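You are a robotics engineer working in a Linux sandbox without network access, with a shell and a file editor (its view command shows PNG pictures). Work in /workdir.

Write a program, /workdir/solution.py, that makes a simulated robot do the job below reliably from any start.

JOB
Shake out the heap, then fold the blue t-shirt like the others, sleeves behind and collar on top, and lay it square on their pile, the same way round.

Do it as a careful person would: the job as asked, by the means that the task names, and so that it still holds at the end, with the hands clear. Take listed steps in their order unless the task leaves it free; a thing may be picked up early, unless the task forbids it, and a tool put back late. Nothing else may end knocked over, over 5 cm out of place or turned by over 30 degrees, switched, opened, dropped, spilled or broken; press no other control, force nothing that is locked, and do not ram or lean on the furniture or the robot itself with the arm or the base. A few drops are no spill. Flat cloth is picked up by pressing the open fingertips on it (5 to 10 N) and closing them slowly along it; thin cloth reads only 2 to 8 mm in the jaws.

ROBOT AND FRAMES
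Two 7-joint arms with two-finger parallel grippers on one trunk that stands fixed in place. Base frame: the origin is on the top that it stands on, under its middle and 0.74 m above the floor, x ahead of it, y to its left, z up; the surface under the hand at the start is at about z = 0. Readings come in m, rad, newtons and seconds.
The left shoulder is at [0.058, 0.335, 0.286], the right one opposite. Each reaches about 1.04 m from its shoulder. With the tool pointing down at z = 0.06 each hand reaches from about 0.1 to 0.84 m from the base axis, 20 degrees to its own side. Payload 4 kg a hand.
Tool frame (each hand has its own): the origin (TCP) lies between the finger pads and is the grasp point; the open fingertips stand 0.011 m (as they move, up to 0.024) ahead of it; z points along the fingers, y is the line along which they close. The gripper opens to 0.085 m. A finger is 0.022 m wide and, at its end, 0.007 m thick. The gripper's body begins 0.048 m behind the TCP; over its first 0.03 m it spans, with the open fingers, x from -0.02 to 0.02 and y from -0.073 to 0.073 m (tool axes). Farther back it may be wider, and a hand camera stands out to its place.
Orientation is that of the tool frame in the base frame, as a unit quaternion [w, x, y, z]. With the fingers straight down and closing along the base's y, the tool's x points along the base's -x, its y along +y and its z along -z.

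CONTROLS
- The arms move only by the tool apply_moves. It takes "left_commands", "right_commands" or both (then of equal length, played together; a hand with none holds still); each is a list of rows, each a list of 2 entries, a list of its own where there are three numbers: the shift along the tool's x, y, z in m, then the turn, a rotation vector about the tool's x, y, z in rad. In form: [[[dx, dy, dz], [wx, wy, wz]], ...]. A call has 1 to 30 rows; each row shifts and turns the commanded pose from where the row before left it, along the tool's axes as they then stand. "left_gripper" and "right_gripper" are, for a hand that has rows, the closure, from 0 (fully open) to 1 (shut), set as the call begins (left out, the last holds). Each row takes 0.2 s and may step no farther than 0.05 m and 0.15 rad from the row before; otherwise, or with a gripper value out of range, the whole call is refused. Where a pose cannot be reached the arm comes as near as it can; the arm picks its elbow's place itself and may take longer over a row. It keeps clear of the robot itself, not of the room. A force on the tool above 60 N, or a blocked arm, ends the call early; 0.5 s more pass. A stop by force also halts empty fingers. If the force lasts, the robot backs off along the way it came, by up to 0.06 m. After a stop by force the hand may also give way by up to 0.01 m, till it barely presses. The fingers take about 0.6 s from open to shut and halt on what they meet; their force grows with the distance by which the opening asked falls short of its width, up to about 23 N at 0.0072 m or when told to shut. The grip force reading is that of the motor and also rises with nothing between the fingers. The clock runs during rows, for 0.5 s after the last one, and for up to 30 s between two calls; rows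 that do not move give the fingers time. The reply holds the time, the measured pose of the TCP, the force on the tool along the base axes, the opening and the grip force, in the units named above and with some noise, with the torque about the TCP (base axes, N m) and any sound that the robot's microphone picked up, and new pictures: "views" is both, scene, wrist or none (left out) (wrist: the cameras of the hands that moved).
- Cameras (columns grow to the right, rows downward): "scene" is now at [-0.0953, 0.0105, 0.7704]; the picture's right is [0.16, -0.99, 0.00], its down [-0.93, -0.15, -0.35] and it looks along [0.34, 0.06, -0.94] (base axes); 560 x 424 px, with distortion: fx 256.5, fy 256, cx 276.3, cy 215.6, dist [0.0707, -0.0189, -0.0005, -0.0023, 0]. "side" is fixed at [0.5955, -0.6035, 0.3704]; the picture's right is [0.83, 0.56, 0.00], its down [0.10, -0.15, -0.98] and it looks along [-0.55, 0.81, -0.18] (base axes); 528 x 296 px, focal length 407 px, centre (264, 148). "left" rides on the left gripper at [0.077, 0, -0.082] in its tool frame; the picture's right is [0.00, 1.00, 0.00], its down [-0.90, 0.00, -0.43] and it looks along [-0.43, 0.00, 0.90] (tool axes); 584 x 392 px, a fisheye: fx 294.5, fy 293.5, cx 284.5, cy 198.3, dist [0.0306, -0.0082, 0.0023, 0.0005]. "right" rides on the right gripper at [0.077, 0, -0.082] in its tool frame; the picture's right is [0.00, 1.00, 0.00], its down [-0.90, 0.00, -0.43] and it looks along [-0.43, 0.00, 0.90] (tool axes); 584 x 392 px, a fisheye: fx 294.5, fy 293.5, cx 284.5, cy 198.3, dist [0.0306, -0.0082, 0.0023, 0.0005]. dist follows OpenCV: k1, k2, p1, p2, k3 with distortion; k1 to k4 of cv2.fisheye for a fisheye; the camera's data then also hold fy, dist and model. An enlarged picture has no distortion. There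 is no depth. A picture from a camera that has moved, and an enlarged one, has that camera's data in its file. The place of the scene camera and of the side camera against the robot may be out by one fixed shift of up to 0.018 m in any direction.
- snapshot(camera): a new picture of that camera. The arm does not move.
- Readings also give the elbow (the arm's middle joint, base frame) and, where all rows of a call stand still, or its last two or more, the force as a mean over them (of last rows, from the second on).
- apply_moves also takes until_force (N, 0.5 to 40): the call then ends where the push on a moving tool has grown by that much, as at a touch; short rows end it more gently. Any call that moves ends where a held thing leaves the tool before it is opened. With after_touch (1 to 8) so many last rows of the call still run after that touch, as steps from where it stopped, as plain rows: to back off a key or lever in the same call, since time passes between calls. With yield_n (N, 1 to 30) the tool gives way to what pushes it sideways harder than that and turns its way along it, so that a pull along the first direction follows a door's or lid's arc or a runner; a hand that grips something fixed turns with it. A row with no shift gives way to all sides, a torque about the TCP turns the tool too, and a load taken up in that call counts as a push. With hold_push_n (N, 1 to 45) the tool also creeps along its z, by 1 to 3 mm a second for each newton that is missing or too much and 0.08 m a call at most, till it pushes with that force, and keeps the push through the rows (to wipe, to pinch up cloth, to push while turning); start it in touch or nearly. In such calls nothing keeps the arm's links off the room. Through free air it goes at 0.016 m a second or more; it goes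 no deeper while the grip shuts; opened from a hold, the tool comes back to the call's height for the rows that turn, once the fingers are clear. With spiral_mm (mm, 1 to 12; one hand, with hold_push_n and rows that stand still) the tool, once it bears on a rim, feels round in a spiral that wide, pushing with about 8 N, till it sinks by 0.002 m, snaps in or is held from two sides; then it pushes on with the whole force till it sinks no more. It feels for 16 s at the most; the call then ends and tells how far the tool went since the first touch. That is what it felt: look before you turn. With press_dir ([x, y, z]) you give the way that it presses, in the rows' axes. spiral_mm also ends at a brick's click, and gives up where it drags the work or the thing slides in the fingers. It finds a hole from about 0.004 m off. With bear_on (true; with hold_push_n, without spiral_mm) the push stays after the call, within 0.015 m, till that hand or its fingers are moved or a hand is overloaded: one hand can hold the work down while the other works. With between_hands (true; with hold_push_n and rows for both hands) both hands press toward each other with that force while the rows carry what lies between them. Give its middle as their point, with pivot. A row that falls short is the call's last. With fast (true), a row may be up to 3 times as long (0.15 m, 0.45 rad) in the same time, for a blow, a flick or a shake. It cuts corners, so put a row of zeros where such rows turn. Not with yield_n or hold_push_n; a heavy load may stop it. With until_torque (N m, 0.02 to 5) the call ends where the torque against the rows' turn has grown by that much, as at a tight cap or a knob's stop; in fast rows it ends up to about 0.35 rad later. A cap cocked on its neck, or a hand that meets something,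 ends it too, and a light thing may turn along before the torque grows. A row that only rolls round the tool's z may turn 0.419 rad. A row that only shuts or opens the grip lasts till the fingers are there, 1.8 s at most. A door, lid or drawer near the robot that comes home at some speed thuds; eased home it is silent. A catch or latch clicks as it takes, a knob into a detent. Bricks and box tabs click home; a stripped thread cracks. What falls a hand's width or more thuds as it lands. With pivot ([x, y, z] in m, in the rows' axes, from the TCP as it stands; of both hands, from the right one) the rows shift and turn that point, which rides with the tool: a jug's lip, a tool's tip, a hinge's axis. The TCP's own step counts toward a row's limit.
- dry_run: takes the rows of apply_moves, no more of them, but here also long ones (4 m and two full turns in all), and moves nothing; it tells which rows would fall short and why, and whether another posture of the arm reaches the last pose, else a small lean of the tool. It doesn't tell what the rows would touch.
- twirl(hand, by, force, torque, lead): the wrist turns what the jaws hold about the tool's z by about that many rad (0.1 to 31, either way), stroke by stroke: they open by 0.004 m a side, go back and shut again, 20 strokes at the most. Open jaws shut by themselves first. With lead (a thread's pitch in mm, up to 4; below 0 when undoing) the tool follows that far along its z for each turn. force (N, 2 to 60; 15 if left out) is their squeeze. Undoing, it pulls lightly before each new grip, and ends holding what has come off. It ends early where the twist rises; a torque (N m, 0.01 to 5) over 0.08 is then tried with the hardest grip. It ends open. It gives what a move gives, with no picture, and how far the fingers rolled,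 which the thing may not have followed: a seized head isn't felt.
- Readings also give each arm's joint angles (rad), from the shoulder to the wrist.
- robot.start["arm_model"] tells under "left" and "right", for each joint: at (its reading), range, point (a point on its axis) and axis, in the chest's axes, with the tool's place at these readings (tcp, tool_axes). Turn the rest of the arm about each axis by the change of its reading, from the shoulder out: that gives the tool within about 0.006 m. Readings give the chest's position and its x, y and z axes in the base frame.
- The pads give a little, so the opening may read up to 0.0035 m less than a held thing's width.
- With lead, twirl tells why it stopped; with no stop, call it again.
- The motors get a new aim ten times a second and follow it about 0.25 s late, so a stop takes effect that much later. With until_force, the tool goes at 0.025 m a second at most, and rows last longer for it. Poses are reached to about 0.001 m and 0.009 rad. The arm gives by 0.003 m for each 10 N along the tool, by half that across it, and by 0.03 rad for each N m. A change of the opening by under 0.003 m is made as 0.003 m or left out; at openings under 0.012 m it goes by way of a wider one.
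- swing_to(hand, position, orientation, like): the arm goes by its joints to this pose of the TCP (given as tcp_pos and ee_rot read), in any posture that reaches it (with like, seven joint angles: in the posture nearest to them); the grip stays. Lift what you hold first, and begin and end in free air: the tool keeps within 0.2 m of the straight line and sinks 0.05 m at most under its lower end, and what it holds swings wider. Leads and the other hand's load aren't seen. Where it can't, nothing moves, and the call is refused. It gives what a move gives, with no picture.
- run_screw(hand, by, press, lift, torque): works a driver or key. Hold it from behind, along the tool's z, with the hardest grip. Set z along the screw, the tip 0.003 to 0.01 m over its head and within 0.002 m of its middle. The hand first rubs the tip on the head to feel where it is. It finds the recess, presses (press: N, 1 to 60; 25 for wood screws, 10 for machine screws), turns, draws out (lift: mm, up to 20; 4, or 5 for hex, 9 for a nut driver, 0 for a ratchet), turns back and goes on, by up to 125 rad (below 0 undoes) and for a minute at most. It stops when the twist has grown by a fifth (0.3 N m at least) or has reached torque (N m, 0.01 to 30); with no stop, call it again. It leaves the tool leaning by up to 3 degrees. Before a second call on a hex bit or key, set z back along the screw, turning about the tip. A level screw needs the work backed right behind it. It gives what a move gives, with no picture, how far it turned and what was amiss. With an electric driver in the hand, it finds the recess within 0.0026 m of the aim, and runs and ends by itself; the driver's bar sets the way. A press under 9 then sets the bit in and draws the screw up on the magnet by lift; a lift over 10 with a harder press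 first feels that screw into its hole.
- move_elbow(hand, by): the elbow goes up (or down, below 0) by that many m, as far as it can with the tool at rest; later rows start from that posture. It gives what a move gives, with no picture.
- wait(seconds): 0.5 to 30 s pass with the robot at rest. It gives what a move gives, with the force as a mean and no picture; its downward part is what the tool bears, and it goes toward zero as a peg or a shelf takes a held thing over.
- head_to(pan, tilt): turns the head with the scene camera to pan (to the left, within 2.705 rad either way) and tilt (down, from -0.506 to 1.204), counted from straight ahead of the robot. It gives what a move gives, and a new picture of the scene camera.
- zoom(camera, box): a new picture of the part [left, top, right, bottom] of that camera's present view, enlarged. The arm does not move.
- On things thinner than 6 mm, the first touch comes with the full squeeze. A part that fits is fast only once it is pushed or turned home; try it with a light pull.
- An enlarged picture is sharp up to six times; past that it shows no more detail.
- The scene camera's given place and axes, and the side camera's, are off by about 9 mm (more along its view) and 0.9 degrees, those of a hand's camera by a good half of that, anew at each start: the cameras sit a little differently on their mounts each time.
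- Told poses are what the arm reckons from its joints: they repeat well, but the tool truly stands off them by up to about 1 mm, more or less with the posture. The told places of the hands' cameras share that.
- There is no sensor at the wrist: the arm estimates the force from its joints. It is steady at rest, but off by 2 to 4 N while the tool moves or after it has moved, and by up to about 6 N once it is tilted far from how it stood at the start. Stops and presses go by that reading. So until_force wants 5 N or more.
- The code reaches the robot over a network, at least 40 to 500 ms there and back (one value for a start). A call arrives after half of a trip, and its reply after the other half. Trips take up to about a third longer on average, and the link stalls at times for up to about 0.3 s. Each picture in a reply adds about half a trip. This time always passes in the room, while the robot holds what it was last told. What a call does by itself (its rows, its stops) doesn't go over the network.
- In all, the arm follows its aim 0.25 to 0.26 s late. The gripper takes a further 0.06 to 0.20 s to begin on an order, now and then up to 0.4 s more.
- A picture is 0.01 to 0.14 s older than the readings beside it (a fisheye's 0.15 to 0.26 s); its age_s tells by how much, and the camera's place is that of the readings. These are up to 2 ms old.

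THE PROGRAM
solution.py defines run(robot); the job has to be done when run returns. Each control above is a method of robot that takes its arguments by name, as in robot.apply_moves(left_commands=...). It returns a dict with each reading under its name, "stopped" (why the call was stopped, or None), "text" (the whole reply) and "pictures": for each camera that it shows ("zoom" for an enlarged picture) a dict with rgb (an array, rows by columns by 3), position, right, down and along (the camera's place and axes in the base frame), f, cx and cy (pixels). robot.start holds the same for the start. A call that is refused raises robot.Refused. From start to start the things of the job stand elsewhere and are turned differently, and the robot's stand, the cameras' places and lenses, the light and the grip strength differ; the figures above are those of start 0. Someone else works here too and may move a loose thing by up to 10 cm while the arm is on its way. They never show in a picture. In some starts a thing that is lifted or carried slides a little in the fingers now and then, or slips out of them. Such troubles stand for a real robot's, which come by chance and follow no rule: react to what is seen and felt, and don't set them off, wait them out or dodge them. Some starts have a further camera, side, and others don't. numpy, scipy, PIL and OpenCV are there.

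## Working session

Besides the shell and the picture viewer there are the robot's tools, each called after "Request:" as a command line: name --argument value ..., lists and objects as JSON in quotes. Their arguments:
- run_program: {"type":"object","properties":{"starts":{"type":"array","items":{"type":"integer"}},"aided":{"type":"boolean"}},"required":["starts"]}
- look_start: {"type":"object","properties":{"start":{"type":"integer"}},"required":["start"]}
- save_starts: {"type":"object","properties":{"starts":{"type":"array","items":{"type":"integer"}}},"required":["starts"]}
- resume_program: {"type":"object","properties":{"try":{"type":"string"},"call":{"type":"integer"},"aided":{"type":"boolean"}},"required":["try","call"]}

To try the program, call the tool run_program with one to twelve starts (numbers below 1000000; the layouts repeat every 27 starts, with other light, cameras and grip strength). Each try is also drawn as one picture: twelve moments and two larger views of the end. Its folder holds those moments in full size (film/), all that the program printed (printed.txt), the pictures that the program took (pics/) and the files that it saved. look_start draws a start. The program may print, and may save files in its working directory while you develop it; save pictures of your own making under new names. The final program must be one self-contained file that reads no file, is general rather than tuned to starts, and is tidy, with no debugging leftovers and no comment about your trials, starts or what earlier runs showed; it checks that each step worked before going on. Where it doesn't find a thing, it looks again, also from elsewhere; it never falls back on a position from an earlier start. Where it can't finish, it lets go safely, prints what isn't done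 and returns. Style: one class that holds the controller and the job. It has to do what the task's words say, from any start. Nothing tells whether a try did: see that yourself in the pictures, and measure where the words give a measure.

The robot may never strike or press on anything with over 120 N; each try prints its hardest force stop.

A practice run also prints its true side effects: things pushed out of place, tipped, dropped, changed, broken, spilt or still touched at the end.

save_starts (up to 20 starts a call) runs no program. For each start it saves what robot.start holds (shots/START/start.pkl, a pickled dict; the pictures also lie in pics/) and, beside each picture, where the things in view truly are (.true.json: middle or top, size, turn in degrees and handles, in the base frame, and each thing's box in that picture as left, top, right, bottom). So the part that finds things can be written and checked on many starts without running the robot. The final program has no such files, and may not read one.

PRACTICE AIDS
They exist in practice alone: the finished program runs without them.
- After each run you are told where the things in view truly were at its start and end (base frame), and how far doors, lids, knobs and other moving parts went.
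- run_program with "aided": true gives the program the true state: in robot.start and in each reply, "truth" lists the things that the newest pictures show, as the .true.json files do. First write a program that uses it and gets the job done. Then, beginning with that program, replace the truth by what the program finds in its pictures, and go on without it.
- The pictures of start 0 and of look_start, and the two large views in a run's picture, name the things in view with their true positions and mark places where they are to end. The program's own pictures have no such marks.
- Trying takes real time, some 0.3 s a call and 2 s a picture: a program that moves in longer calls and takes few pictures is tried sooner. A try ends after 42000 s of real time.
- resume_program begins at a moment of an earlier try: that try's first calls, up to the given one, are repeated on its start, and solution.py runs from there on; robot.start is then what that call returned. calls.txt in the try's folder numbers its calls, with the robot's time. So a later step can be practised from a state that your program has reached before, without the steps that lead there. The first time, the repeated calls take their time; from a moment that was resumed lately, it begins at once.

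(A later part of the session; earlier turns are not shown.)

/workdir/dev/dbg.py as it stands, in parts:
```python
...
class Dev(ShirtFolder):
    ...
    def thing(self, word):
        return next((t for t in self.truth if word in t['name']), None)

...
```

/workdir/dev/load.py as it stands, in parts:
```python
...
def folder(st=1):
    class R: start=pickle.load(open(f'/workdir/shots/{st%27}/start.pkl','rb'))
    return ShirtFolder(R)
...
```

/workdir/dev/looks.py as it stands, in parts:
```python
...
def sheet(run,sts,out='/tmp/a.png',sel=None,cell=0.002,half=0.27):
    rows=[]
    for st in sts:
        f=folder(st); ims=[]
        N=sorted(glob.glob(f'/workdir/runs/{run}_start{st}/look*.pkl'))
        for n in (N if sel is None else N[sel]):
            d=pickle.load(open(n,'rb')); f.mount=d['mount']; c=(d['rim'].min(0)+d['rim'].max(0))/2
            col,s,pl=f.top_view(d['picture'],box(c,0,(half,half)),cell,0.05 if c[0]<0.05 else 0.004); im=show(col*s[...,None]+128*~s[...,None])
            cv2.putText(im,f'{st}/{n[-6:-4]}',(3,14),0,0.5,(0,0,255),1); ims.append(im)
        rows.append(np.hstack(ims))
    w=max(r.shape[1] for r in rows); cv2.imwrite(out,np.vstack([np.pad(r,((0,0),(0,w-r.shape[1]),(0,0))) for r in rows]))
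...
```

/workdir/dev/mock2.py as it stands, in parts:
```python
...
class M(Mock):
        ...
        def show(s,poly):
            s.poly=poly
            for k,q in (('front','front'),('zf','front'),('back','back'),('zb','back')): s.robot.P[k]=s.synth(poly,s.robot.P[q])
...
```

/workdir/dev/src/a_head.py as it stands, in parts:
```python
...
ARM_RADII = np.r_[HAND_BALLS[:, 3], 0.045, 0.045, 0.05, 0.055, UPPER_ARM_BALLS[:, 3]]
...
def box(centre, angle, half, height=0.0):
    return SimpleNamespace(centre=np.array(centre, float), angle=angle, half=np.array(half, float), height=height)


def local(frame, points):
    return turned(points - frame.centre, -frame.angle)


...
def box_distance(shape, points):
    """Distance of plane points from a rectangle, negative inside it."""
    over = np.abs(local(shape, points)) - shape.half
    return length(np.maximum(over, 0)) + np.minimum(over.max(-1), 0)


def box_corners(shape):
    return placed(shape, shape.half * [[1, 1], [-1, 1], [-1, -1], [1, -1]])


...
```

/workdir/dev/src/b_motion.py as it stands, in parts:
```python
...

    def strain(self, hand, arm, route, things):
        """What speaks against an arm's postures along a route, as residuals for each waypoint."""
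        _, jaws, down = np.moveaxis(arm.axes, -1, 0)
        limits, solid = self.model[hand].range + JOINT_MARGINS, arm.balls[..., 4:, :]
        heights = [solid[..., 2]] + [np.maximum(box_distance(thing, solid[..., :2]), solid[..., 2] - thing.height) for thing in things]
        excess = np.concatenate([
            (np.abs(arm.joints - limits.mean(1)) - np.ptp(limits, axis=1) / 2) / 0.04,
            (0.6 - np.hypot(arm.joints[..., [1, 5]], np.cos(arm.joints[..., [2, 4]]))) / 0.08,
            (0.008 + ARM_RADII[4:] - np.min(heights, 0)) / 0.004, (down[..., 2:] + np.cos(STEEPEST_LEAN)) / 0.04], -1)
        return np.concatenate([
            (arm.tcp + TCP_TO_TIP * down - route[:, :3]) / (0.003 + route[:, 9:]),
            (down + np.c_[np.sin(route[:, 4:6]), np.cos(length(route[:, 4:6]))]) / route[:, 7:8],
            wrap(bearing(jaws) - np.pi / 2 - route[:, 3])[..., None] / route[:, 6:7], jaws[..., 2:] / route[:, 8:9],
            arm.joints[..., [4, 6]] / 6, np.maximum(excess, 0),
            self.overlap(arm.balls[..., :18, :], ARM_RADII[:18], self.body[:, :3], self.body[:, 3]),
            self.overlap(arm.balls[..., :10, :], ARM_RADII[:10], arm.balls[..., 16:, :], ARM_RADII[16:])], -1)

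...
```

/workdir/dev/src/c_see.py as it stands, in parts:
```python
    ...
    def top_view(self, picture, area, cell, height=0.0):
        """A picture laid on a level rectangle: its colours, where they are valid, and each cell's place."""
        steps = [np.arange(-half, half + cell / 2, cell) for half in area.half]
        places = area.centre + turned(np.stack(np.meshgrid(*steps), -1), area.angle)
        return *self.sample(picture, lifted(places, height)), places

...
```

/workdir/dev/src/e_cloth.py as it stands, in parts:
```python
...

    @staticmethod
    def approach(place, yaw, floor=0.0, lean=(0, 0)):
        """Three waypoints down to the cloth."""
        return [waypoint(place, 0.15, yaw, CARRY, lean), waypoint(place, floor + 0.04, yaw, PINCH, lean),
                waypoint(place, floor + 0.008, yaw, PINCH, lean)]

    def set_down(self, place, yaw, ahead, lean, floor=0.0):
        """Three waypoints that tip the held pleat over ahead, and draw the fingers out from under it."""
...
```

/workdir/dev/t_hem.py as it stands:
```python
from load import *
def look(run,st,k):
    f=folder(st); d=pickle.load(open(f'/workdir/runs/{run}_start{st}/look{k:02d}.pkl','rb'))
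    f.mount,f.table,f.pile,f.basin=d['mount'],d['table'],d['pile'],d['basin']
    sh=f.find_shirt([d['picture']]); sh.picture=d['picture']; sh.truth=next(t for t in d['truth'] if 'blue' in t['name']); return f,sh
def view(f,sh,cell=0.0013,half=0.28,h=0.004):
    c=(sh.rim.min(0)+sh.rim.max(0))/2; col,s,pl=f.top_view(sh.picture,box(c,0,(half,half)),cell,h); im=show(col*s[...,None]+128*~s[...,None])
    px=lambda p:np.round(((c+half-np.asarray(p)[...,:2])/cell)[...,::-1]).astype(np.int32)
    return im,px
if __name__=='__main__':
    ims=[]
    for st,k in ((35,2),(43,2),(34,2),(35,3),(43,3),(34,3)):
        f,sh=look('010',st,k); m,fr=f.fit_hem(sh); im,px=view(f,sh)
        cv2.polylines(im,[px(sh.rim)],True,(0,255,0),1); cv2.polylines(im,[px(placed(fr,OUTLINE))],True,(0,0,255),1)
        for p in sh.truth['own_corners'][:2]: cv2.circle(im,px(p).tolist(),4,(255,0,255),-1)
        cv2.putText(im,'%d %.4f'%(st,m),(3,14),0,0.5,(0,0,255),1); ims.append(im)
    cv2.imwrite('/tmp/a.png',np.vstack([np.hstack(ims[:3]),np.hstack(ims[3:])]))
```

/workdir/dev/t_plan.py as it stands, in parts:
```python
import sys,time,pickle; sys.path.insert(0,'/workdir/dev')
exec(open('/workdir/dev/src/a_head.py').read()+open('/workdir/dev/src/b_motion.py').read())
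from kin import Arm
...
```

```bash
cd /workdir/runs; awk '/LOOK 6/{f=1} f' 010_start35/log.txt | cut -c1-200 | head -90; cat ../dev/t_tuck.py
```

```text
  LOOK 6 share 0.55 emblem [0.39164452 0.00750623] {'name': 'blue t-shirt', 'centre': [0.386, -0.038, 0.009], 'corners': [[0.51, -0.253, 0.013], [0.444, 0.152, 0.008], [0.276, 0.13, 0.017], [0.334, -0
  FRONT 0.0044 namespace(centre=array([ 0.42838469, -0.27452405]), angle=np.float64(1.7342746574545682), half=array([0., 0.]), height=0.0, spread=())
  FLANKS [[0.089, 0.089, 0.089, 0.089, 0.09, 0.091, 0.091, 0.091, 0.09, 0.09, 0.09, 0.089, 0.086, 0.084, 0.085, 0.086, 0.085], [0.091, 0.09, 0.09, 0.089, 0.09, 0.09, 0.09, 0.091, 0.091, 0.091, 0.09, 0
  PLAN cost 59 strain 4.6 handicap 0 stacking_plan of 4 4.2s {'llean': '8@16', 'rlean': '15@17', 'smooth': 26}
116 swing_to[] swing<set_out<pinch clock 333.6 real 29/3803 
     l tip [0.3301, 0.5399, 0.23] yaw/lean [1.72, 0.12, -0.06] F [-0.2, -1.1, -0.1] gap 0.02 0.1 [0.2, 0.2, 0.9, 1.9, -0.1, 1.2, 2.2]
117 swing_to[] swing<set_out<pinch clock 337.6 real 10/3813 
     r tip [0.3299, -0.5405, 0.2306] yaw/lean [5.08, 0.08, 0.05] F [-0.7, -0.9, 1.1] gap 0.0205 0.0 [-0.4, 0.2, 0.2, 1.9, 0.1, 1.2, 2.5]
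118 apply_moves[18] follow<follow<set_out clock 342.0 real 14/3827 
     l tip [0.3207, -0.0678, 0.151] yaw/lean [0.14, -0.12, 0.1] F [0.9, -0.7, 0.1] gap 0.04 0.0 [1.2, 0.4, 0.3, 1.8, -0.1, 0.8, 2.1]
     r tip [0.4625, -0.044, 0.1492] yaw/lean [6.43, 0.07, -0.05] F [0.3, 0.4, 2.1] gap 0.0405 0.0 [0.4, 0.6, -0.3, 1.5, 0.1, 1.1, 2.6]
119 apply_moves[3] follow<follow<pinch clock 343.2 real 5/3833 
     l tip [0.3238, -0.0679, 0.0431] yaw/lean [0.16, -0.1, -0.01] F [0.9, -0.4, 1.1] gap 0.04 0.1 [1.2, 0.7, 0.3, 1.8, -0.1, 0.7, 2.1]
     r tip [0.4631, -0.0459, 0.044] yaw/lean [6.44, 0.11, 0.02] F [1.4, 0.4, 0.3] gap 0.0405 0.1 [0.4, 0.8, -0.3, 1.5, 0.2, 0.9, 2.6]
120 apply_moves[2] follow<follow<pinch clock 344.4 real 14/3847 
     l tip [0.3221, -0.0673, 0.0127] yaw/lean [0.17, -0.14, -0.02] F [1.0, -0.7, -0.5] gap 0.04 0.1 [1.3, 0.7, 0.3, 1.8, -0.1, 0.6, 2.0]
     r tip [0.4632, -0.0452, 0.0115] yaw/lean [6.44, 0.11, 0.02] F [-0.1, -1.4, 0.6] gap 0.0405 0.1 [0.4, 0.8, -0.3, 1.5, 0.2, 0.9, 2.6]
121 apply_moves[3] pinch<stack<trial clock 345.7 real 45/3891 
     l tip [0.3235, -0.0671, 0.0033] yaw/lean [0.17, -0.14, -0.02] F [0.5, 0.5, 0.6] gap 0.04 0.1 [1.3, 0.8, 0.3, 1.8, -0.1, 0.5, 2.0]
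     r tip [0.4622, -0.0455, 0.0038] yaw/lean [6.44, 0.11, 0.02] F [-0.3, 0.9, 0.1] gap 0.0405 0.1 [0.4, 0.9, -0.3, 1.6, 0.2, 0.9, 2.6]
     T ([[0.389, -0.26, 0.002], [0.476, -0.257, 0.011], [0.387, 0.063, 0.001], [0.336, 0.063, 0.001]], [0.358, 0.159, 0.01], 0.52, 0.035)
122 apply_moves[4] pinch<stack<trial clock 347.7 real 81/3972 
     l tip [0.3222, -0.0498, 0.0035] yaw/lean [0.16, -0.15, -0.02] F [0.0, -1.1, 8.3] gap 0.0044 8.8 [1.2, 0.7, 0.3, 1.9, -0.1, 0.5, 2.0]
     r tip [0.4601, -0.0244, 0.0041] yaw/lean [6.44, 0.11, 0.02] F [0.8, 0.4, 9.5] gap 0.0071 11.1 [0.5, 0.9, -0.3, 1.5, 0.2, 0.9, 2.5]
     T ([[0.376, -0.23, 0.002], [0.482, -0.218, 0.012], [0.387, 0.062, 0.001], [0.335, 0.062, 0.001]], [0.361, 0.159, 0.003], 0.49, 0.04)
123 apply_moves[14] follow<follow<stack clock 351.1 real 112/4084 
     l tip [0.2943, 0.1097, 0.2868] yaw/lean [0.19, -0.32, 0.03] F [0.2, -1.5, -2.2] gap 0.0039 8.2 [1.7, -0.2, 0.6, 2.0, 0.4, 1.1, 1.7]
     r tip [0.4335, 0.1277, 0.2862] yaw/lean [6.32, -0.15, -0.12] F [0.2, 0.8, 0.7] gap 0.0069 9.4 [0.8, 0.6, -0.3, 1.1, 0.2, 1.3, 2.2]
     T ([[0.312, 0.105, 0.096], [0.454, 0.122, 0.088], [0.383, 0.113, 0.14], [0.357, 0.102, 0.131]], [0.351, 0.153, 0.082], 0.13, 0.307)
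124 apply_moves[30] follow<follow<stack clock 358.3 real 234/4318 
     l tip [-0.1388, 0.5714, 0.2886] yaw/lean [5.61, 0.02, -0.2] F [-0.8, 0.2, -0.2] gap 0.0039 7.0 [2.6, -0.2, -1.0, 1.9, -0.3, 1.2, 0.2]
     r tip [-0.0231, 0.4906, 0.2904] yaw/lean [5.63, -0.11, -0.66] F [0.0, 0.6, 2.4] gap 0.006 7.4 [1.7, 0.8, -0.1, 0.8, 0.4, 0.9, 0.7]
     T ([[-0.161, 0.593, 0.096], [-0.025, 0.491, 0.09], [-0.072, 0.53, 0.152], [-0.122, 0.547, 0.121]], [-0.064, 0.562, 0.082], 0.14, 0.305)
125 apply_moves[1] follow<follow<stack clock 359.6 real 27/4345 
     l tip [-0.1275, 0.6011, 0.2884] yaw/lean [5.59, 0.02, -0.25] F [-0.6, 0.7, 0.6] gap 0.0039 7.1 [2.6, -0.2, -1.1, 1.9, -0.4, 1.2, 0.2]
     r tip [-0.0113, 0.5204, 0.2903] yaw/lean [5.61, -0.13, -0.73] F [0.2, -0.9, 2.3] gap 0.006 7.7 [1.7, 0.9, -0.1, 0.7, 0.4, 0.8, 0.7]
     T ([[-0.143, 0.638, 0.097], [-0.005, 0.538, 0.09], [-0.055, 0.572, 0.154], [-0.103, 0.591, 0.119]], [-0.039, 0.608, 0.086], 0.15, 0.305)
126 head_to[] turn_head<stack<trial clock 362.3 real 44/4389 
     T ([[-0.157, 0.62, 0.095], [-0.019, 0.516, 0.09], [-0.063, 0.56, 0.154], [-0.116, 0.577, 0.12]], [-0.051, 0.589, 0.082], 0.13, 0.305)
127 snapshot[] picture<turn_head<stack clock None real 5/4394 
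     T ([[-0.155, 0.622, 0.095], [-0.018, 0.519, 0.09], [-0.062, 0.561, 0.154], [-0.114, 0.579, 0.12]], [-0.05, 0.591, 0.083], 0.14, 0.305)
128 apply_moves[3] follow<follow<stack clock 364.0 real 34/4429 
     l tip [-0.1283, 0.6003, 0.2386] yaw/lean [5.64, -0.02, -0.32] F [0.9, -1.1, 0.3] gap 0.0039 7.3 [2.6, -0.1, -1.2, 2.1, -0.4, 0.9, 0.2]
     r tip [-0.0115, 0.5201, 0.2366] yaw/lean [5.63, -0.12, -0.7] F [-0.1, -1.2, 1.8] gap 0.006 7.4 [1.7, 0.9, -0.1, 0.8, 0.4, 0.8, 0.6]
     T ([[-0.16, 0.62, 0.045], [-0.022, 0.515, 0.038], [-0.066, 0.56, 0.101], [-0.118, 0.579, 0.069]], [-0.057, 0.591, 0.029], 0.14, 0.252)
129 apply_moves[9] follow<follow<stack clock 366.9 real 75/4504 
     l tip [-0.2077, 0.4879, 0.1196] yaw/lean [5.67, 0.03, -0.21] F [0.7, 0.2, -0.4] gap 0.0039 6.9 [2.7, 0.3, -0.9, 2.3, 0.2, 0.5, 0.0]
     r tip [-0.0906, 0.4066, 0.1201] yaw/lean [5.75, 0.02, -0.52] F [0.2, 0.5, 1.5] gap 0.006 7.8 [1.8, 0.9, -0.1, 1.2, 0.3, 0.6, 0.6]
     T ([[-0.169, 0.603, 0.012], [-0.016, 0.505, 0.029], [-0.085, 0.527, 0.047], [-0.127, 0.567, 0.047]], [-0.066, 0.562, 0.002], 0.26, 0.135)
130 apply_moves[5] follow<follow<stack clock 368.8 real 134/4638 
     l tip [-0.2496, 0.4239, 0.0575] yaw/lean [5.69, -0.06, -0.24] F [0.4, -0.4, 1.3] gap 0.0039 7.3 [2.6, 0.6, -0.7, 2.2, 0.3, 0.5, 0.2]
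     r tip [-0.1327, 0.3447, 0.0575] yaw/lean [5.69, 0.15, -0.45] F [0.0, -0.3, 1.0] gap 0.006 7.9 [1.7, 0.9, -0.2, 1.5, 0.3, 0.4, 0.6]
     T ([[-0.186, 0.594, 0.032], [-0.03, 0.489, 0.044], [-0.112, 0.491, 0.047], [-0.139, 0.548, 0.048]], [-0.076, 0.555, 0.043], 0.31, 0.08)
131 apply_moves[5] follow<follow<let_go clock 370.9 real 121/4759 
     l tip [-0.268, 0.401, 0.0723] yaw/lean [5.69, -0.07, -0.29] F [-0.1, 0.0, 0.7] gap 0.0299 0.1 [2.5, 0.6, -0.8, 2.1, 0.2, 0.6, 0.3]
     r tip [-0.1502, 0.32, 0.0708] yaw/lean [5.7, 0.19, -0.41] F [-0.2, 0.3, 1.5] gap 0.0299 0.0 [1.7, 0.8, -0.3, 1.5, 0.3, 0.4, 0.6]
     T ([[-0.185, 0.594, 0.031], [-0.029, 0.489, 0.044], [-0.112, 0.491, 0.047], [-0.139, 0.548, 0.048]], [-0.076, 0.555, 0.043], 0.32, 0.08)
132 apply_moves[30] follow<follow<let_go clock 378.5 real 53/4812 
     l tip [0.3304, 0.2605, 0.2651] yaw/lean [0.58, -0.12, -0.09] F [0.0, -1.0, -0.7] gap 0.0299 0.0 [1.1, -0.1, 0.6, 2.0, 0.2, 1.2, 2.0]
     r tip [0.4892, -0.1956, 0.265] yaw/lean [5.35, -0.03, 0.06] F [-0.9, 0.3, 0.4] gap 0.0299 0.1 [0.3, 0.4, -0.1, 1.5, 0.1, 1.3, 1.8]
133 apply_moves[10] follow<follow<let_go clock 382.0 real 14/4825 
     l tip [0.3298, 0.5402, 0.2293] yaw/lean [1.35, 0.2, -0.43] F [-1.6, 0.4, 2.0] gap 0.0299 0.1 [0.6, 0.3, 1.0, 2.0, 0.3, 1.1, 2.1]
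     r tip [0.3332, -0.5383, 0.2313] yaw/lean [4.41, 0.13, 0.05] F [-2.6, 0.6, 1.5] gap 0.0299 0.1 [-0.3, 0.2, 0.3, 1.8, 0.1, 1.2, 1.8]
134 snapshot[] picture<turn_head<look clock None real 2/4827 
135 zoom[] enlarged<look<look clock None real 3/4830 
  LOOK 7 share 0.33 emblem [-0.17827035  0.48701038] {'name': 'blue t-shirt', 'centre': [-0.148, 0.466, 0.055], 'corners': [[-0.124, 0.329, 0.059], [-0.003, 0.475, 0.058], [-0.215, 0.601, 0.041], [-0.
['0.19/99', 'ends', '0.66/14', 'hem', '0.71/14', 'hem', '0.99/5', 'tuck', '0.74/7', 'tuck', '0.55/4', 'strip [0.441 0.18 ]', 'on pile [0.222 0.21 ] off [0.011 0.007] turn -0.05']
  PLAN cost 7 strain 0.1 handicap 0 basin_plan of 8 0.3s {'smooth': 6}
136 swing_to[] swing<set_out<slide_basin clock 385.3 real 10/4840 
     r tip [0.3311, -0.5397, 0.2305] yaw/lean [3.97, -0.01, 0.02] F [-0.8, 1.8, 1.7] gap 0.0299 0.0 [-0.7, 0.1, -0.1, 1.9, 0.0, 1.1, 1.5]
137 apply_moves[4] follow<follow<set_out clock 386.9 real 7/4847 
     r tip [0.3631, -0.5976, 0.1333] yaw/lean [3.94, -0.0, -0.01] F [-1.2, -0.4, -1.0] gap 0.0499 0.0 [-0.8, 0.4, -0.0, 1.9, 0.0, 0.9, 1.5]
138 apply_moves[3] follow<follow<slide_basin clock 388.2 real 5/4852 
     r tip [0.3639, -0.598, 0.0617] yaw/lean [3.93, 0.01, -0.0] F [-1.1, 0.6, 1.3] gap 0.0499 0.1 [-0.8, 0.5, -0.0, 2.0, 0.0, 0.7, 1.5]
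139 apply_moves[1] slide_basin<restore_basin<trial clock 389.7 real 6/4858 
     r tip [0.3641, -0.5978, 0.0619] yaw/lean [3.93, 0.0, -0.0] F [-1.0, 0.4, 1.4] gap 0.0039 22.8 [-0.8, 0.5, -0.0, 2.0, 0.0, 0.7, 1.5]
140 apply_moves[24] follow<follow<slide_basin clock 395.9 real 39/4897 
     r tip [0.6579, -0.1598, 0.0604] yaw/lean [3.79, -0.01, 0.0] F [0.5, 1.1, 1.6] gap 0.0039 23.1 [0.3, 0.9, 0.0, 1.1, -0.0, 1.1, 0.4]
141 apply_moves[19] follow<follow<slide_basin clock 401.5 real 24/4921 
     r tip [0.3316, -0.54, 0.2318] yaw/lean [2.87, 0.13, -0.02] F [-0.6, 0.6, 1.0] gap 0.0347 0.1 [-0.3, 0.2, 0.3, 1.8, -0.0, 1.3, 0.4]
import re,sys,ast,numpy as np
run=sys.argv[1]
for st in sys.argv[2].split(','):
    L=open(f'/workdir/runs/{run}_start{st}/log.txt').read().split('\n'); fr=None; print('START',st,L[0]); name=''; tips=[]
    for i,l in enumerate(L):
        m=re.match(r'  FRONT ([\d.]+) namespace\(centre=array\((\[.*?\])\), angle=np.float64\((.*?)\)',l)
        if m and 'FLANKS' in L[i+1] and fr is None:
            c,a=np.array(eval(m[2])),float(m[3]); R=np.array([[np.cos(a),-np.sin(a)],[np.sin(a),np.cos(a)]]); fr=1
        if not fr: continue
        loc=lambda p:'(%4d %4d %3d)'%tuple(np.round(1000*np.r_[(np.array(p[:2])-c)@R,p[2]]))
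        if 'apply_moves' in l: name=l.split()[0]+' '+l.split()[2][:22]; tips=[]
        if ' tip ' in l: tips.append(loc(eval(re.search(r'tip (\[.*?\])',l)[1]))+' g%.1f'%(1000*float(re.search(r'gap ([\d.]+)',l)[1])))
        if l.startswith('     T ('):
            o,n,_,z=ast.literal_eval(l[7:]); print('%-26s'%name,*tips[-2:],'|',*map(loc,o),loc(n),z)
        if 'PLAN' in l and 'stacking' in l: break
```

```bash
cd /workdir/dev; ls ../runs/010_start35 ../runs/010_start35/film; cat > t_end.py <<'EOF'
from t_hem import *
def end(run,st,k=-1,cell=0.0008,half=0.19):
    n=sorted(glob.glob(f'/workdir/runs/{run}_start{st}/look*.pkl'))[k]; f=folder(st); d=pickle.load(open(n,'rb')); f.mount,f.table,f.pile=d['mount'],d['table'],d['pile']
    col,s,pl=f.top_view(d['picture'],box(f.pile.centre,f.pile.angle,(half,half)),cell,0.055); im=show(col*s[...,None]+128*~s[...,None])
    px=lambda p:np.round(((half-local(f.pile,np.asarray(p)[...,:2]))/cell)[...,::-1]).astype(np.int32)
    t=next(t for t in d['truth'] if 'blue' in t['name']); y=next((t for t in d['truth'] if 'yellow' in t['name']),None)
    cv2.polylines(im,[px(np.array(y['corners'])) if y and 'corners' in y else px(box_corners(f.pile))],True,(0,255,255),1); cv2.polylines(im,[px(np.array(t['corners']))],True,(0,0,255),1)
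    for p in t['own_corners']: cv2.circle(im,px(p).tolist(),4,(255,0,255),-1)
    cv2.circle(im,px(t['neck']).tolist(),4,(0,255,0),-1)
    cv2.putText(im,'%d top %.3f'%(st,t['top_z']),(3,14),0,0.5,(0,0,255),1); return im
if __name__=='__main__':
    ims=[end(sys.argv[1],int(s)) for s in sys.argv[2].split(',')]
    while len(ims)%3: ims.append(ims[0]*0)
    cv2.imwrite('/tmp/a.png',np.vstack([np.hstack(ims[i:i+3]) for i in range(0,len(ims),3)]))
EOF
python3 t_end.py 010 35,30,43; python3 - <<'EOF'
import pickle
d=pickle.load(open('/workdir/runs/010_start35/look07.pkl','rb'))
for t in d['truth']: print(t)
EOF
```

```text
../runs/010_start35:
calls.txt
film
film.png
log.txt
look01.pkl
look02.pkl
look03.pkl
look04.pkl
look05.pkl
look06.pkl
look07.pkl
pics
printed.txt
self.pkl
solution.py

../runs/010_start35/film:
00_0s.png
01_21s.png
02_82s.png
03_117s.png
04_158s.png
05_209s.png
06_279s.png
07_315s.png
08_343s.png
09_360s.png
10_367s.png
11_402s.png
{'name': 'flower place mat', 'centre': [0.714, -0.841, 0.001], 'size': [0.415, 0.295, 0.002], 'yaw': -137.0, 'tilt': 0, 'foot_top_z': [0.0, 0.002]}
{'name': 'folded yellow t-shirt', 'centre': [-0.139, 0.467, 0.031], 'size': [0.189, 0.229, 0.021], 'yaw': -34.0, 'tilt': 0, 'foot_top_z': [0.021, 0.042]}
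{'name': 'folded white t-shirt', 'centre': [-0.142, 0.474, 0.01], 'size': [0.189, 0.229, 0.021], 'yaw': -35.0, 'tilt': 0, 'foot_top_z': [-0.002, 0.022]}
{'name': 'blue t-shirt', 'centre': [-0.148, 0.466, 0.055], 'corners': [[-0.124, 0.329, 0.059], [-0.003, 0.475, 0.058], [-0.215, 0.601, 0.041], [-0.267, 0.426, 0.066]], 'top_z': 0.08, 'own_corners': [[-0.185, 0.594, 0.031], [-0.029, 0.489, 0.044], [-0.112, 0.491, 0.047], [-0.139, 0.548, 0.048]], 'lies_open': 0.32, 'neck': [-0.076, 0.555, 0.043]}
{'name': 'washing basin', 'centre': [0.258, -0.498, 0.043], 'size': [0.295, 0.225, 0.085], 'yaw': -45.0, 'tilt': 0, 'foot_top_z': [0.0, 0.085]}
```

View /tmp/a.png

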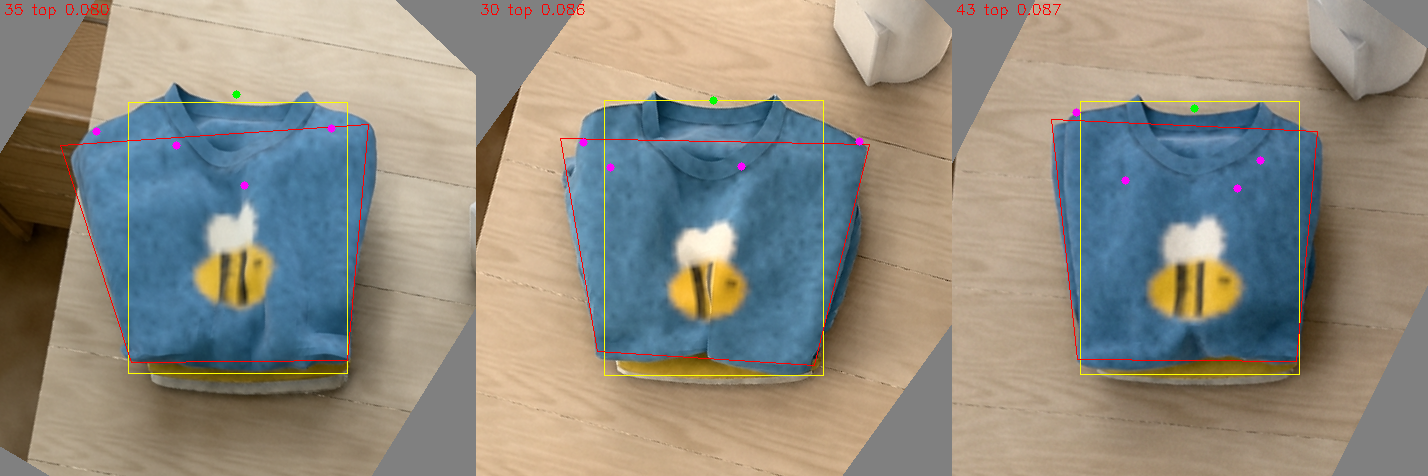

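```bash
cd /workdir/dev; grep -E "PLAN|SETBACK|STOP|spots|HEM|LOOK" ../runs/010_start29/log.txt | cut -c1-420 | head -30; cat draw.py layouts.py t_spots.py | head -80; python3 - <<'EOF'
import cv2,glob,numpy as np
N=sorted(glob.glob('/workdir/runs/010_start29/film/*.png')); ims=[cv2.resize(cv2.imread(n),(480,360)) for n in (N[1],N[5],N[7])]
import pickle
d=pickle.load(open('/workdir/runs/010_start29/look02.pkl','rb')); ims.append(cv2.resize(d['overview']['rgb'][:,:,::-1],(480,360)))
cv2.imwrite('/tmp/a.png',np.vstack([np.hstack(ims[:2]),np.hstack(ims[2:])]))
EOF
```

```text
  PLAN cost 18 strain 2.5 handicap 0 close_ups of 1 0.1s {'smooth': 10}
  PLAN cost 5 strain 0.1 handicap 0 basin_plan of 9 0.3s {'smooth': 5}
basin namespace(centre=array([0.31654363, 0.32984533]), angle=np.float64(2.356194490192345), half=array([0.1475, 0.1125]), height=0.085) {'name': 'washing basin', 'centre': [0.314, 0.331, 0.043], 'size': [0.295, 0.225, 0.085], 'yaw': -45.0, 'tilt': 0, 'foot_top_z': [0.0, 0.085]} middle [ 0.33641778 -0.04425492] spots [(0.021, [0.11, -0.01], -7), (0.019, [0.15, 0.04], -22), (0.018, [0.53, 0.04], -158), (0.012, [0.55, 
  PLAN cost 4 strain 0.1 handicap 0 close_ups of 1 0.1s {'smooth': 3}
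  LOOK 1 share 0.19 emblem None {'name': 'blue t-shirt', 'centre': [0.172, 0.108, 0.033], 'corners': [[0.202, 0.003, 0.03], [0.234, 0.175, 0.004], [0.142, 0.227, 0.004], [0.086, 0.043, 0.008]], 'top_z': 0.116, 'own_corners': [[0.121, 0.161, 0.002], [0.17, 0.12, 0.002], [0.133, 0.01, 0.001], [0.187, 0.204, 0.001]], 'lies_open': 0.2, 'neck': [0.223, 0.033, 0.002]}
  HEM 0.0291 namespace(centre=array([0.0642408 , 0.00092793]), angle=np.float64(-0.411009565874048), half=array([0., 0.]), height=0.0)
  PLAN cost 23 strain 3.2 handicap 0 hang_up of 2 0.2s {'smooth': 12}
49 apply_moves[16] hang_up<shake_by_ends<trial clock 137.0 real 191/1134 STOP stopped in row 14 (left hand): the force on the tool changed by as much as was asked; the commanded pose now lies on the row's line, as far along as the tool got
  PLAN cost 19 strain 1.0 handicap -15 lay_out of 5 1.0s {'smooth': 11}
  LOOK 2 share 0.68 emblem [ 0.45119188 -0.0999724 ] {'name': 'blue t-shirt', 'centre': [0.37, -0.062, 0.007], 'corners': [[0.356, -0.306, 0.015], [0.529, 0.054, 0.022], [0.295, 0.155, 0.007], [0.145, -0.106, 0.012]], 'top_z': 0.028, 'own_corners': [[0.295, 0.155, 0.007], [0.145, -0.106, 0.012], [0.341, -0.296, 0.001], [0.499, 0.055, 0.015]], 'lies_open': 0.62, 'neck': [0.322, -0.052, 0.002]}
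  HEM 0.0026 namespace(centre=array([0.21833721, 0.03031196]), angle=np.float64(-0.5172340903886172), half=array([0., 0.]), height=0.0)
  PLAN cost 26 strain 14.9 handicap 0 hang_up of 4 0.5s {'lpos': '5@3', 'lfloor': '9@3', 'smooth': 10}
59 apply_moves[3] follow<follow<pinch clock 166.1 real 6/1569 STOP stopped in row 3 (left hand): the force on the tool passed its limit at 60 N (the readings are from after the stop); the commanded pose is now the measured one
  SETBACK stopped in row 3 (left hand): the force on the tool passed its limit at 60 N (the readings are from after the stop); the commanded pose is now the measured one
  LOOK 3 share 0.68 emblem [ 0.45127298 -0.09971274] {'name': 'blue t-shirt', 'centre': [0.37, -0.062, 0.007], 'corners': [[0.356, -0.306, 0.015], [0.529, 0.054, 0.022], [0.295, 0.155, 0.007], [0.145, -0.106, 0.012]], 'top_z': 0.028, 'own_corners': [[0.295, 0.155, 0.007], [0.145, -0.106, 0.012], [0.341, -0.296, 0.001], [0.499, 0.055, 0.015]], 'lies_open': 0.62, 'neck': [0.322, -0.052, 0.002]}
  HEM 0.0027 namespace(centre=array([0.2187644 , 0.03092697]), angle=np.float64(-0.5216303537666098), half=array([0., 0.]), height=0.0)
  PLAN cost 26 strain 14.9 handicap 0 hang_up of 4 0.5s {'lpos': '5@3', 'lfloor': '9@3', 'smooth': 10}
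70 apply_moves[2] follow<follow<pinch clock 190.7 real 11/1650 STOP stopped in row 2 (left hand): the force on the tool passed its limit at 70 N (the readings are from after the stop); the commanded pose is now the measured one
  SETBACK stopped in row 2 (left hand): the force on the tool passed its limit at 70 N (the readings are from after the stop); the commanded pose is now the measured one
  LOOK 4 share 0.68 emblem [ 0.45127298 -0.09971274] {'name': 'blue t-shirt', 'centre': [0.37, -0.062, 0.007], 'corners': [[0.356, -0.306, 0.015], [0.529, 0.054, 0.022], [0.295, 0.156, 0.004], [0.145, -0.106, 0.011]], 'top_z': 0.028, 'own_corners': [[0.295, 0.156, 0.004], [0.145, -0.106, 0.011], [0.341, -0.296, 0.001], [0.499, 0.055, 0.015]], 'lies_open': 0.62, 'neck': [0.322, -0.052, 0.002]}
  HEM 0.0027 namespace(centre=array([0.21831037, 0.03023893]), angle=np.float64(-0.5170031800583406), half=array([0., 0.]), height=0.0)
  PLAN cost 26 strain 14.9 handicap 0 hang_up of 4 0.5s {'lpos': '5@3', 'lfloor': '9@3', 'smooth': 10}
81 apply_moves[2] follow<follow<pinch clock 215.2 real 14/1740 STOP stopped in row 2 (left hand): the force on the tool passed its limit at 85 N (the readings are from after the stop); the commanded pose is now the measured one
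  SETBACK stopped in row 2 (left hand): the force on the tool passed its limit at 85 N (the readings are from after the stop); the commanded pose is now the measured one
  LOOK 5 share 0.68 emblem [ 0.45142195 -0.09952888] {'name': 'blue t-shirt', 'centre': [0.37, -0.062, 0.007], 'corners': [[0.356, -0.306, 0.015], [0.529, 0.054, 0.022], [0.295, 0.156, 0.004], [0.145, -0.106, 0.011]], 'top_z': 0.028, 'own_corners': [[0.295, 0.156, 0.004], [0.145, -0.106, 0.011], [0.341, -0.296, 0.001], [0.499, 0.055, 0.015]], 'lies_open': 0.62, 'neck': [0.322, -0.052, 0.002]}
  PLAN cost 5 strain 0.1 handicap 0 basin_plan of 9 0.3s {'smooth': 5}
from load import *
PILES={8:(-0.116,0.479,56),10:(-0.129,0.444,45),11:(-0.231,0.361,11),12:(-0.093,0.446,45),14:(-0.148,0.414,78),15:(-0.124,0.427,46),17:(-0.093,0.193,39),18:(-0.155,0.251,52),20:(-0.166,0.408,56),21:(-0.091,0.483,66),22:(-0.202,0.333,36),0:(-0.156,0.427,14),1:(-0.128,0.451,43),4:(-0.103,0.446,16),2:(-0.12,0.454,40),3:(-0.17,0.233,60),5:(-0.187,0.243,29),6:(-0.262,0.166,42),7:(-0.113,0.171,22),9:(-0.131,0.165,80),13:(-0.251,0.255,25),16:(-0.189,0.276,52),19:(-0.229,0.112,113),24:(-0.096,0.179,24),25:(-0.171,0.402,73)}
def px(p,S=230): p=np.asarray(p,float); return np.round(np.stack([190-p[...,1]*S,200-p[...,0]*S],-1)).astype(np.int32)
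def base(i):
    L=layout(i); im=np.full((370,380,3),255,np.uint8)
    cv2.fillPoly(im,[px(box_corners(box(*L['table'])))],(200,220,235))
    cv2.polylines(im,[px(box_corners(box(*L['basin'])))],True,(90,90,90),1)
    for c,r in (((0,0),0.05),((0.06,0.335),0.05),((0.06,-0.335),0.05)): cv2.circle(im,px(c).tolist(),int(r*230),(0,0,0),-1)
    if i in PILES:
        x,y,a=PILES[i]; p=box((x,y),np.radians(a),(0.11,0.089)); cv2.fillPoly(im,[px(box_corners(p))],(0,200,230)); cv2.circle(im,px(placed(p,(0.09,0))).tolist(),5,(0,0,200),-1)
    cv2.circle(im,px((0.06,-0.335)).tolist(),int(0.7*230),(255,0,0),1)
    cv2.putText(im,str(i),(3,14),0,0.5,(0,0,255),1); return im
if __name__=='__main__':
    ims=[base(i) for i in sorted(PILES)]+[base(8),base(10)]
    cv2.imwrite('/tmp/a.png',np.vstack([np.hstack(ims[i:i+4]) for i in range(0,16,4)]))
import json, numpy as np
def R2(a): return np.array([[np.cos(a),-np.sin(a)],[np.sin(a),np.cos(a)]])
def layout(i):
    t=json.load(open(f'/workdir/shots/{i%27}/pics/000_scene.true.json'))['things']
    sh=[a for a in t if 'shirt' in a['name']][0]; b=[a for a in t if 'basin' in a['name']][0]
    ang=0 if i%27==19 else -np.pi/4
    c=np.array(sh['centre'][:2]); varB=sh['neck'][0]>c[0]
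    cen=c-R2(ang)@(np.array([0.145,0.048]) if varB else np.array([0.135,0.032]))
    return dict(table=(cen,ang,(0.6,0.4)),basin=(np.array(b['centre'][:2]),np.radians(b['yaw']),(0.1475,0.1125)),heap=c,varB=varB,truth=t)
def sdbox(P,c,a,h,r=0):
    q=np.abs((P-c)@R2(a))-np.array(h)+r
    return np.linalg.norm(np.maximum(q,0),axis=-1)+np.minimum(q.max(-1),0)-r
from draw import *
ims=[]
for i in (0,2,3,6,9,25):
    f=folder(i); L=layout(i); f.table=box(*L['table']); x,y,a=PILES[i]; f.pile=box((x,y),np.radians(a),(0.11,0.089),0.04); f.basin=box(*L['basin'],0.085)
    heap=L['heap']+turned(unit(np.arange(0,6.28,0.2))*[0.078,0.115],L['table'][1]+np.pi/4)
    f.basin=f.basin_ways(heap)[0][-1]
    sp=f.spots(OUTLINE,np.radians(np.arange(-172.5,180,15)),f.basin)
    print(i,[(round(np.degrees(a)),round(1000*r)) for r,p,a in sorted(sp,key=lambda s:s[2])])
    im=base(i); cv2.polylines(im,[px(box_corners(f.basin))],True,(0,150,0),2)
    for r,p,a in sp:
        if round(np.degrees(a)) in (-83,-82,97,98,37,38): cv2.polylines(im,[px(p+turned(OUTLINE,a))],True,(255,0,0) if a<0 else (0,0,255) if a>1 else (0,0,0),1)
    ims.append(im)
print(f.model['left'].range)
cv2.imwrite('/tmp/a.png',cv2.resize(np.vstack([np.hstack(ims[i:i+3]) for i in (0,3)]),None,fx=1.3,fy=1.3))
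```

View /tmp/a.png

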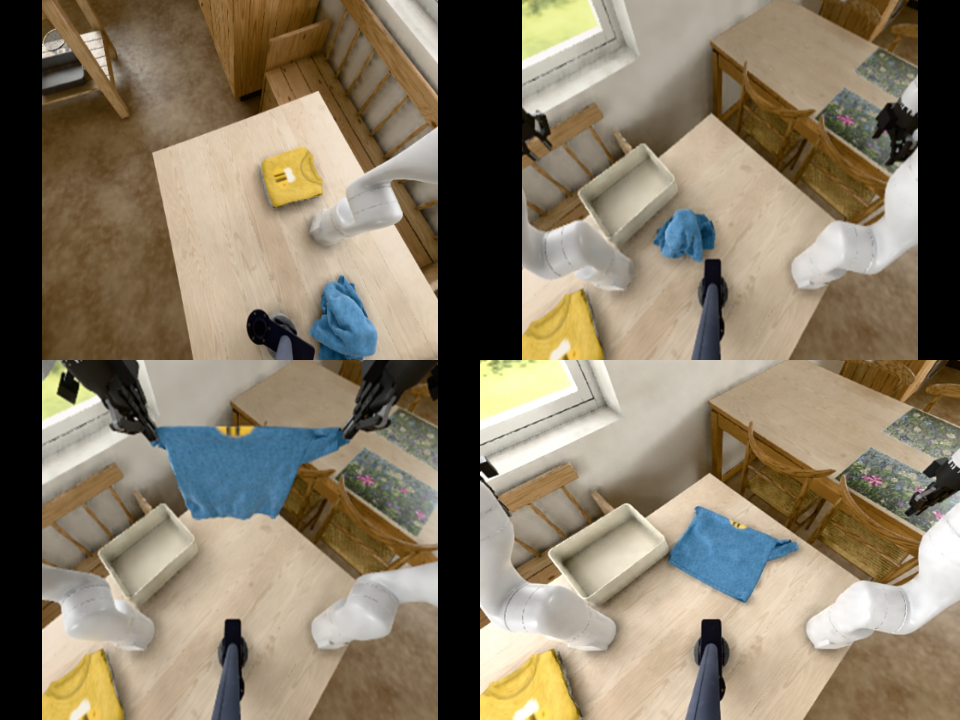

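```bash
cd /workdir/dev; cp -r src src_v2; python3 - <<'EOF'
import re
def sub(fn,a,b,n=1):
    s=open('src/'+fn).read(); assert s.count(a)>=1,(fn,a); assert n==0 or s.count(a)==n,(fn,a,s.count(a)); open('src/'+fn,'w').write(s.replace(a,b))
# planner: clearance from things
sub('a_head.py','''    def strain(self, hand, arm, route, things):''','''    @staticmethod
    def headroom(balls, things):
        """How far each ball of an arm is from the things and, unless it stands for a finger, from the table."""
        gaps = [np.maximum(box_distance(thing, balls[..., :2]), balls[..., 2] - thing.height) for thing in things]
        return np.min(gaps + [balls[..., 2] + np.where(np.arange(len(ARM_RADII)) < 4, 1, 0.008)], 0) - ARM_RADII

    def strain(self, hand, arm, route, things):''') if 'def strain' in open('src/a_head.py').read() else None
EOF
grep -n "def strain" src/*.py; grep -n "^class\|# ----" src/*.py
```

```text
src/b_motion.py:43:    def strain(self, hand, arm, route, things):
src/a_head.py:47:class Unfinished(Exception):
src/a_head.py:51:class Setback(Exception):
src/a_head.py:116:class ShirtFolder:
src/b_motion.py:2:    # ---- Planning: the fingertips' way is given, the arms' postures along it are chosen ----
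src/b_motion.py:153:    # ---- Moving ----
src/c_see.py:2:    # ---- Pictures ----
src/c_see.py:69:    # ---- Calibration: the table's grain must fall on the same places in all pictures ----
src/c_see.py:144:    # ---- Finding the table, the basin and the pile ----
src/c_see.py:227:    # ---- Finding the shirt ----
src/d_room.py:2:    # ---- Room on the table ----
src/e_cloth.py:2:    # ---- Handling cloth ----
src/e_cloth.py:38:    # ---- Shaking out ----
src/e_cloth.py:121:    # ---- Folding ----
src/f_job.py:2:    # ---- Looking ----
src/f_job.py:65:    # ---- The job ----
```

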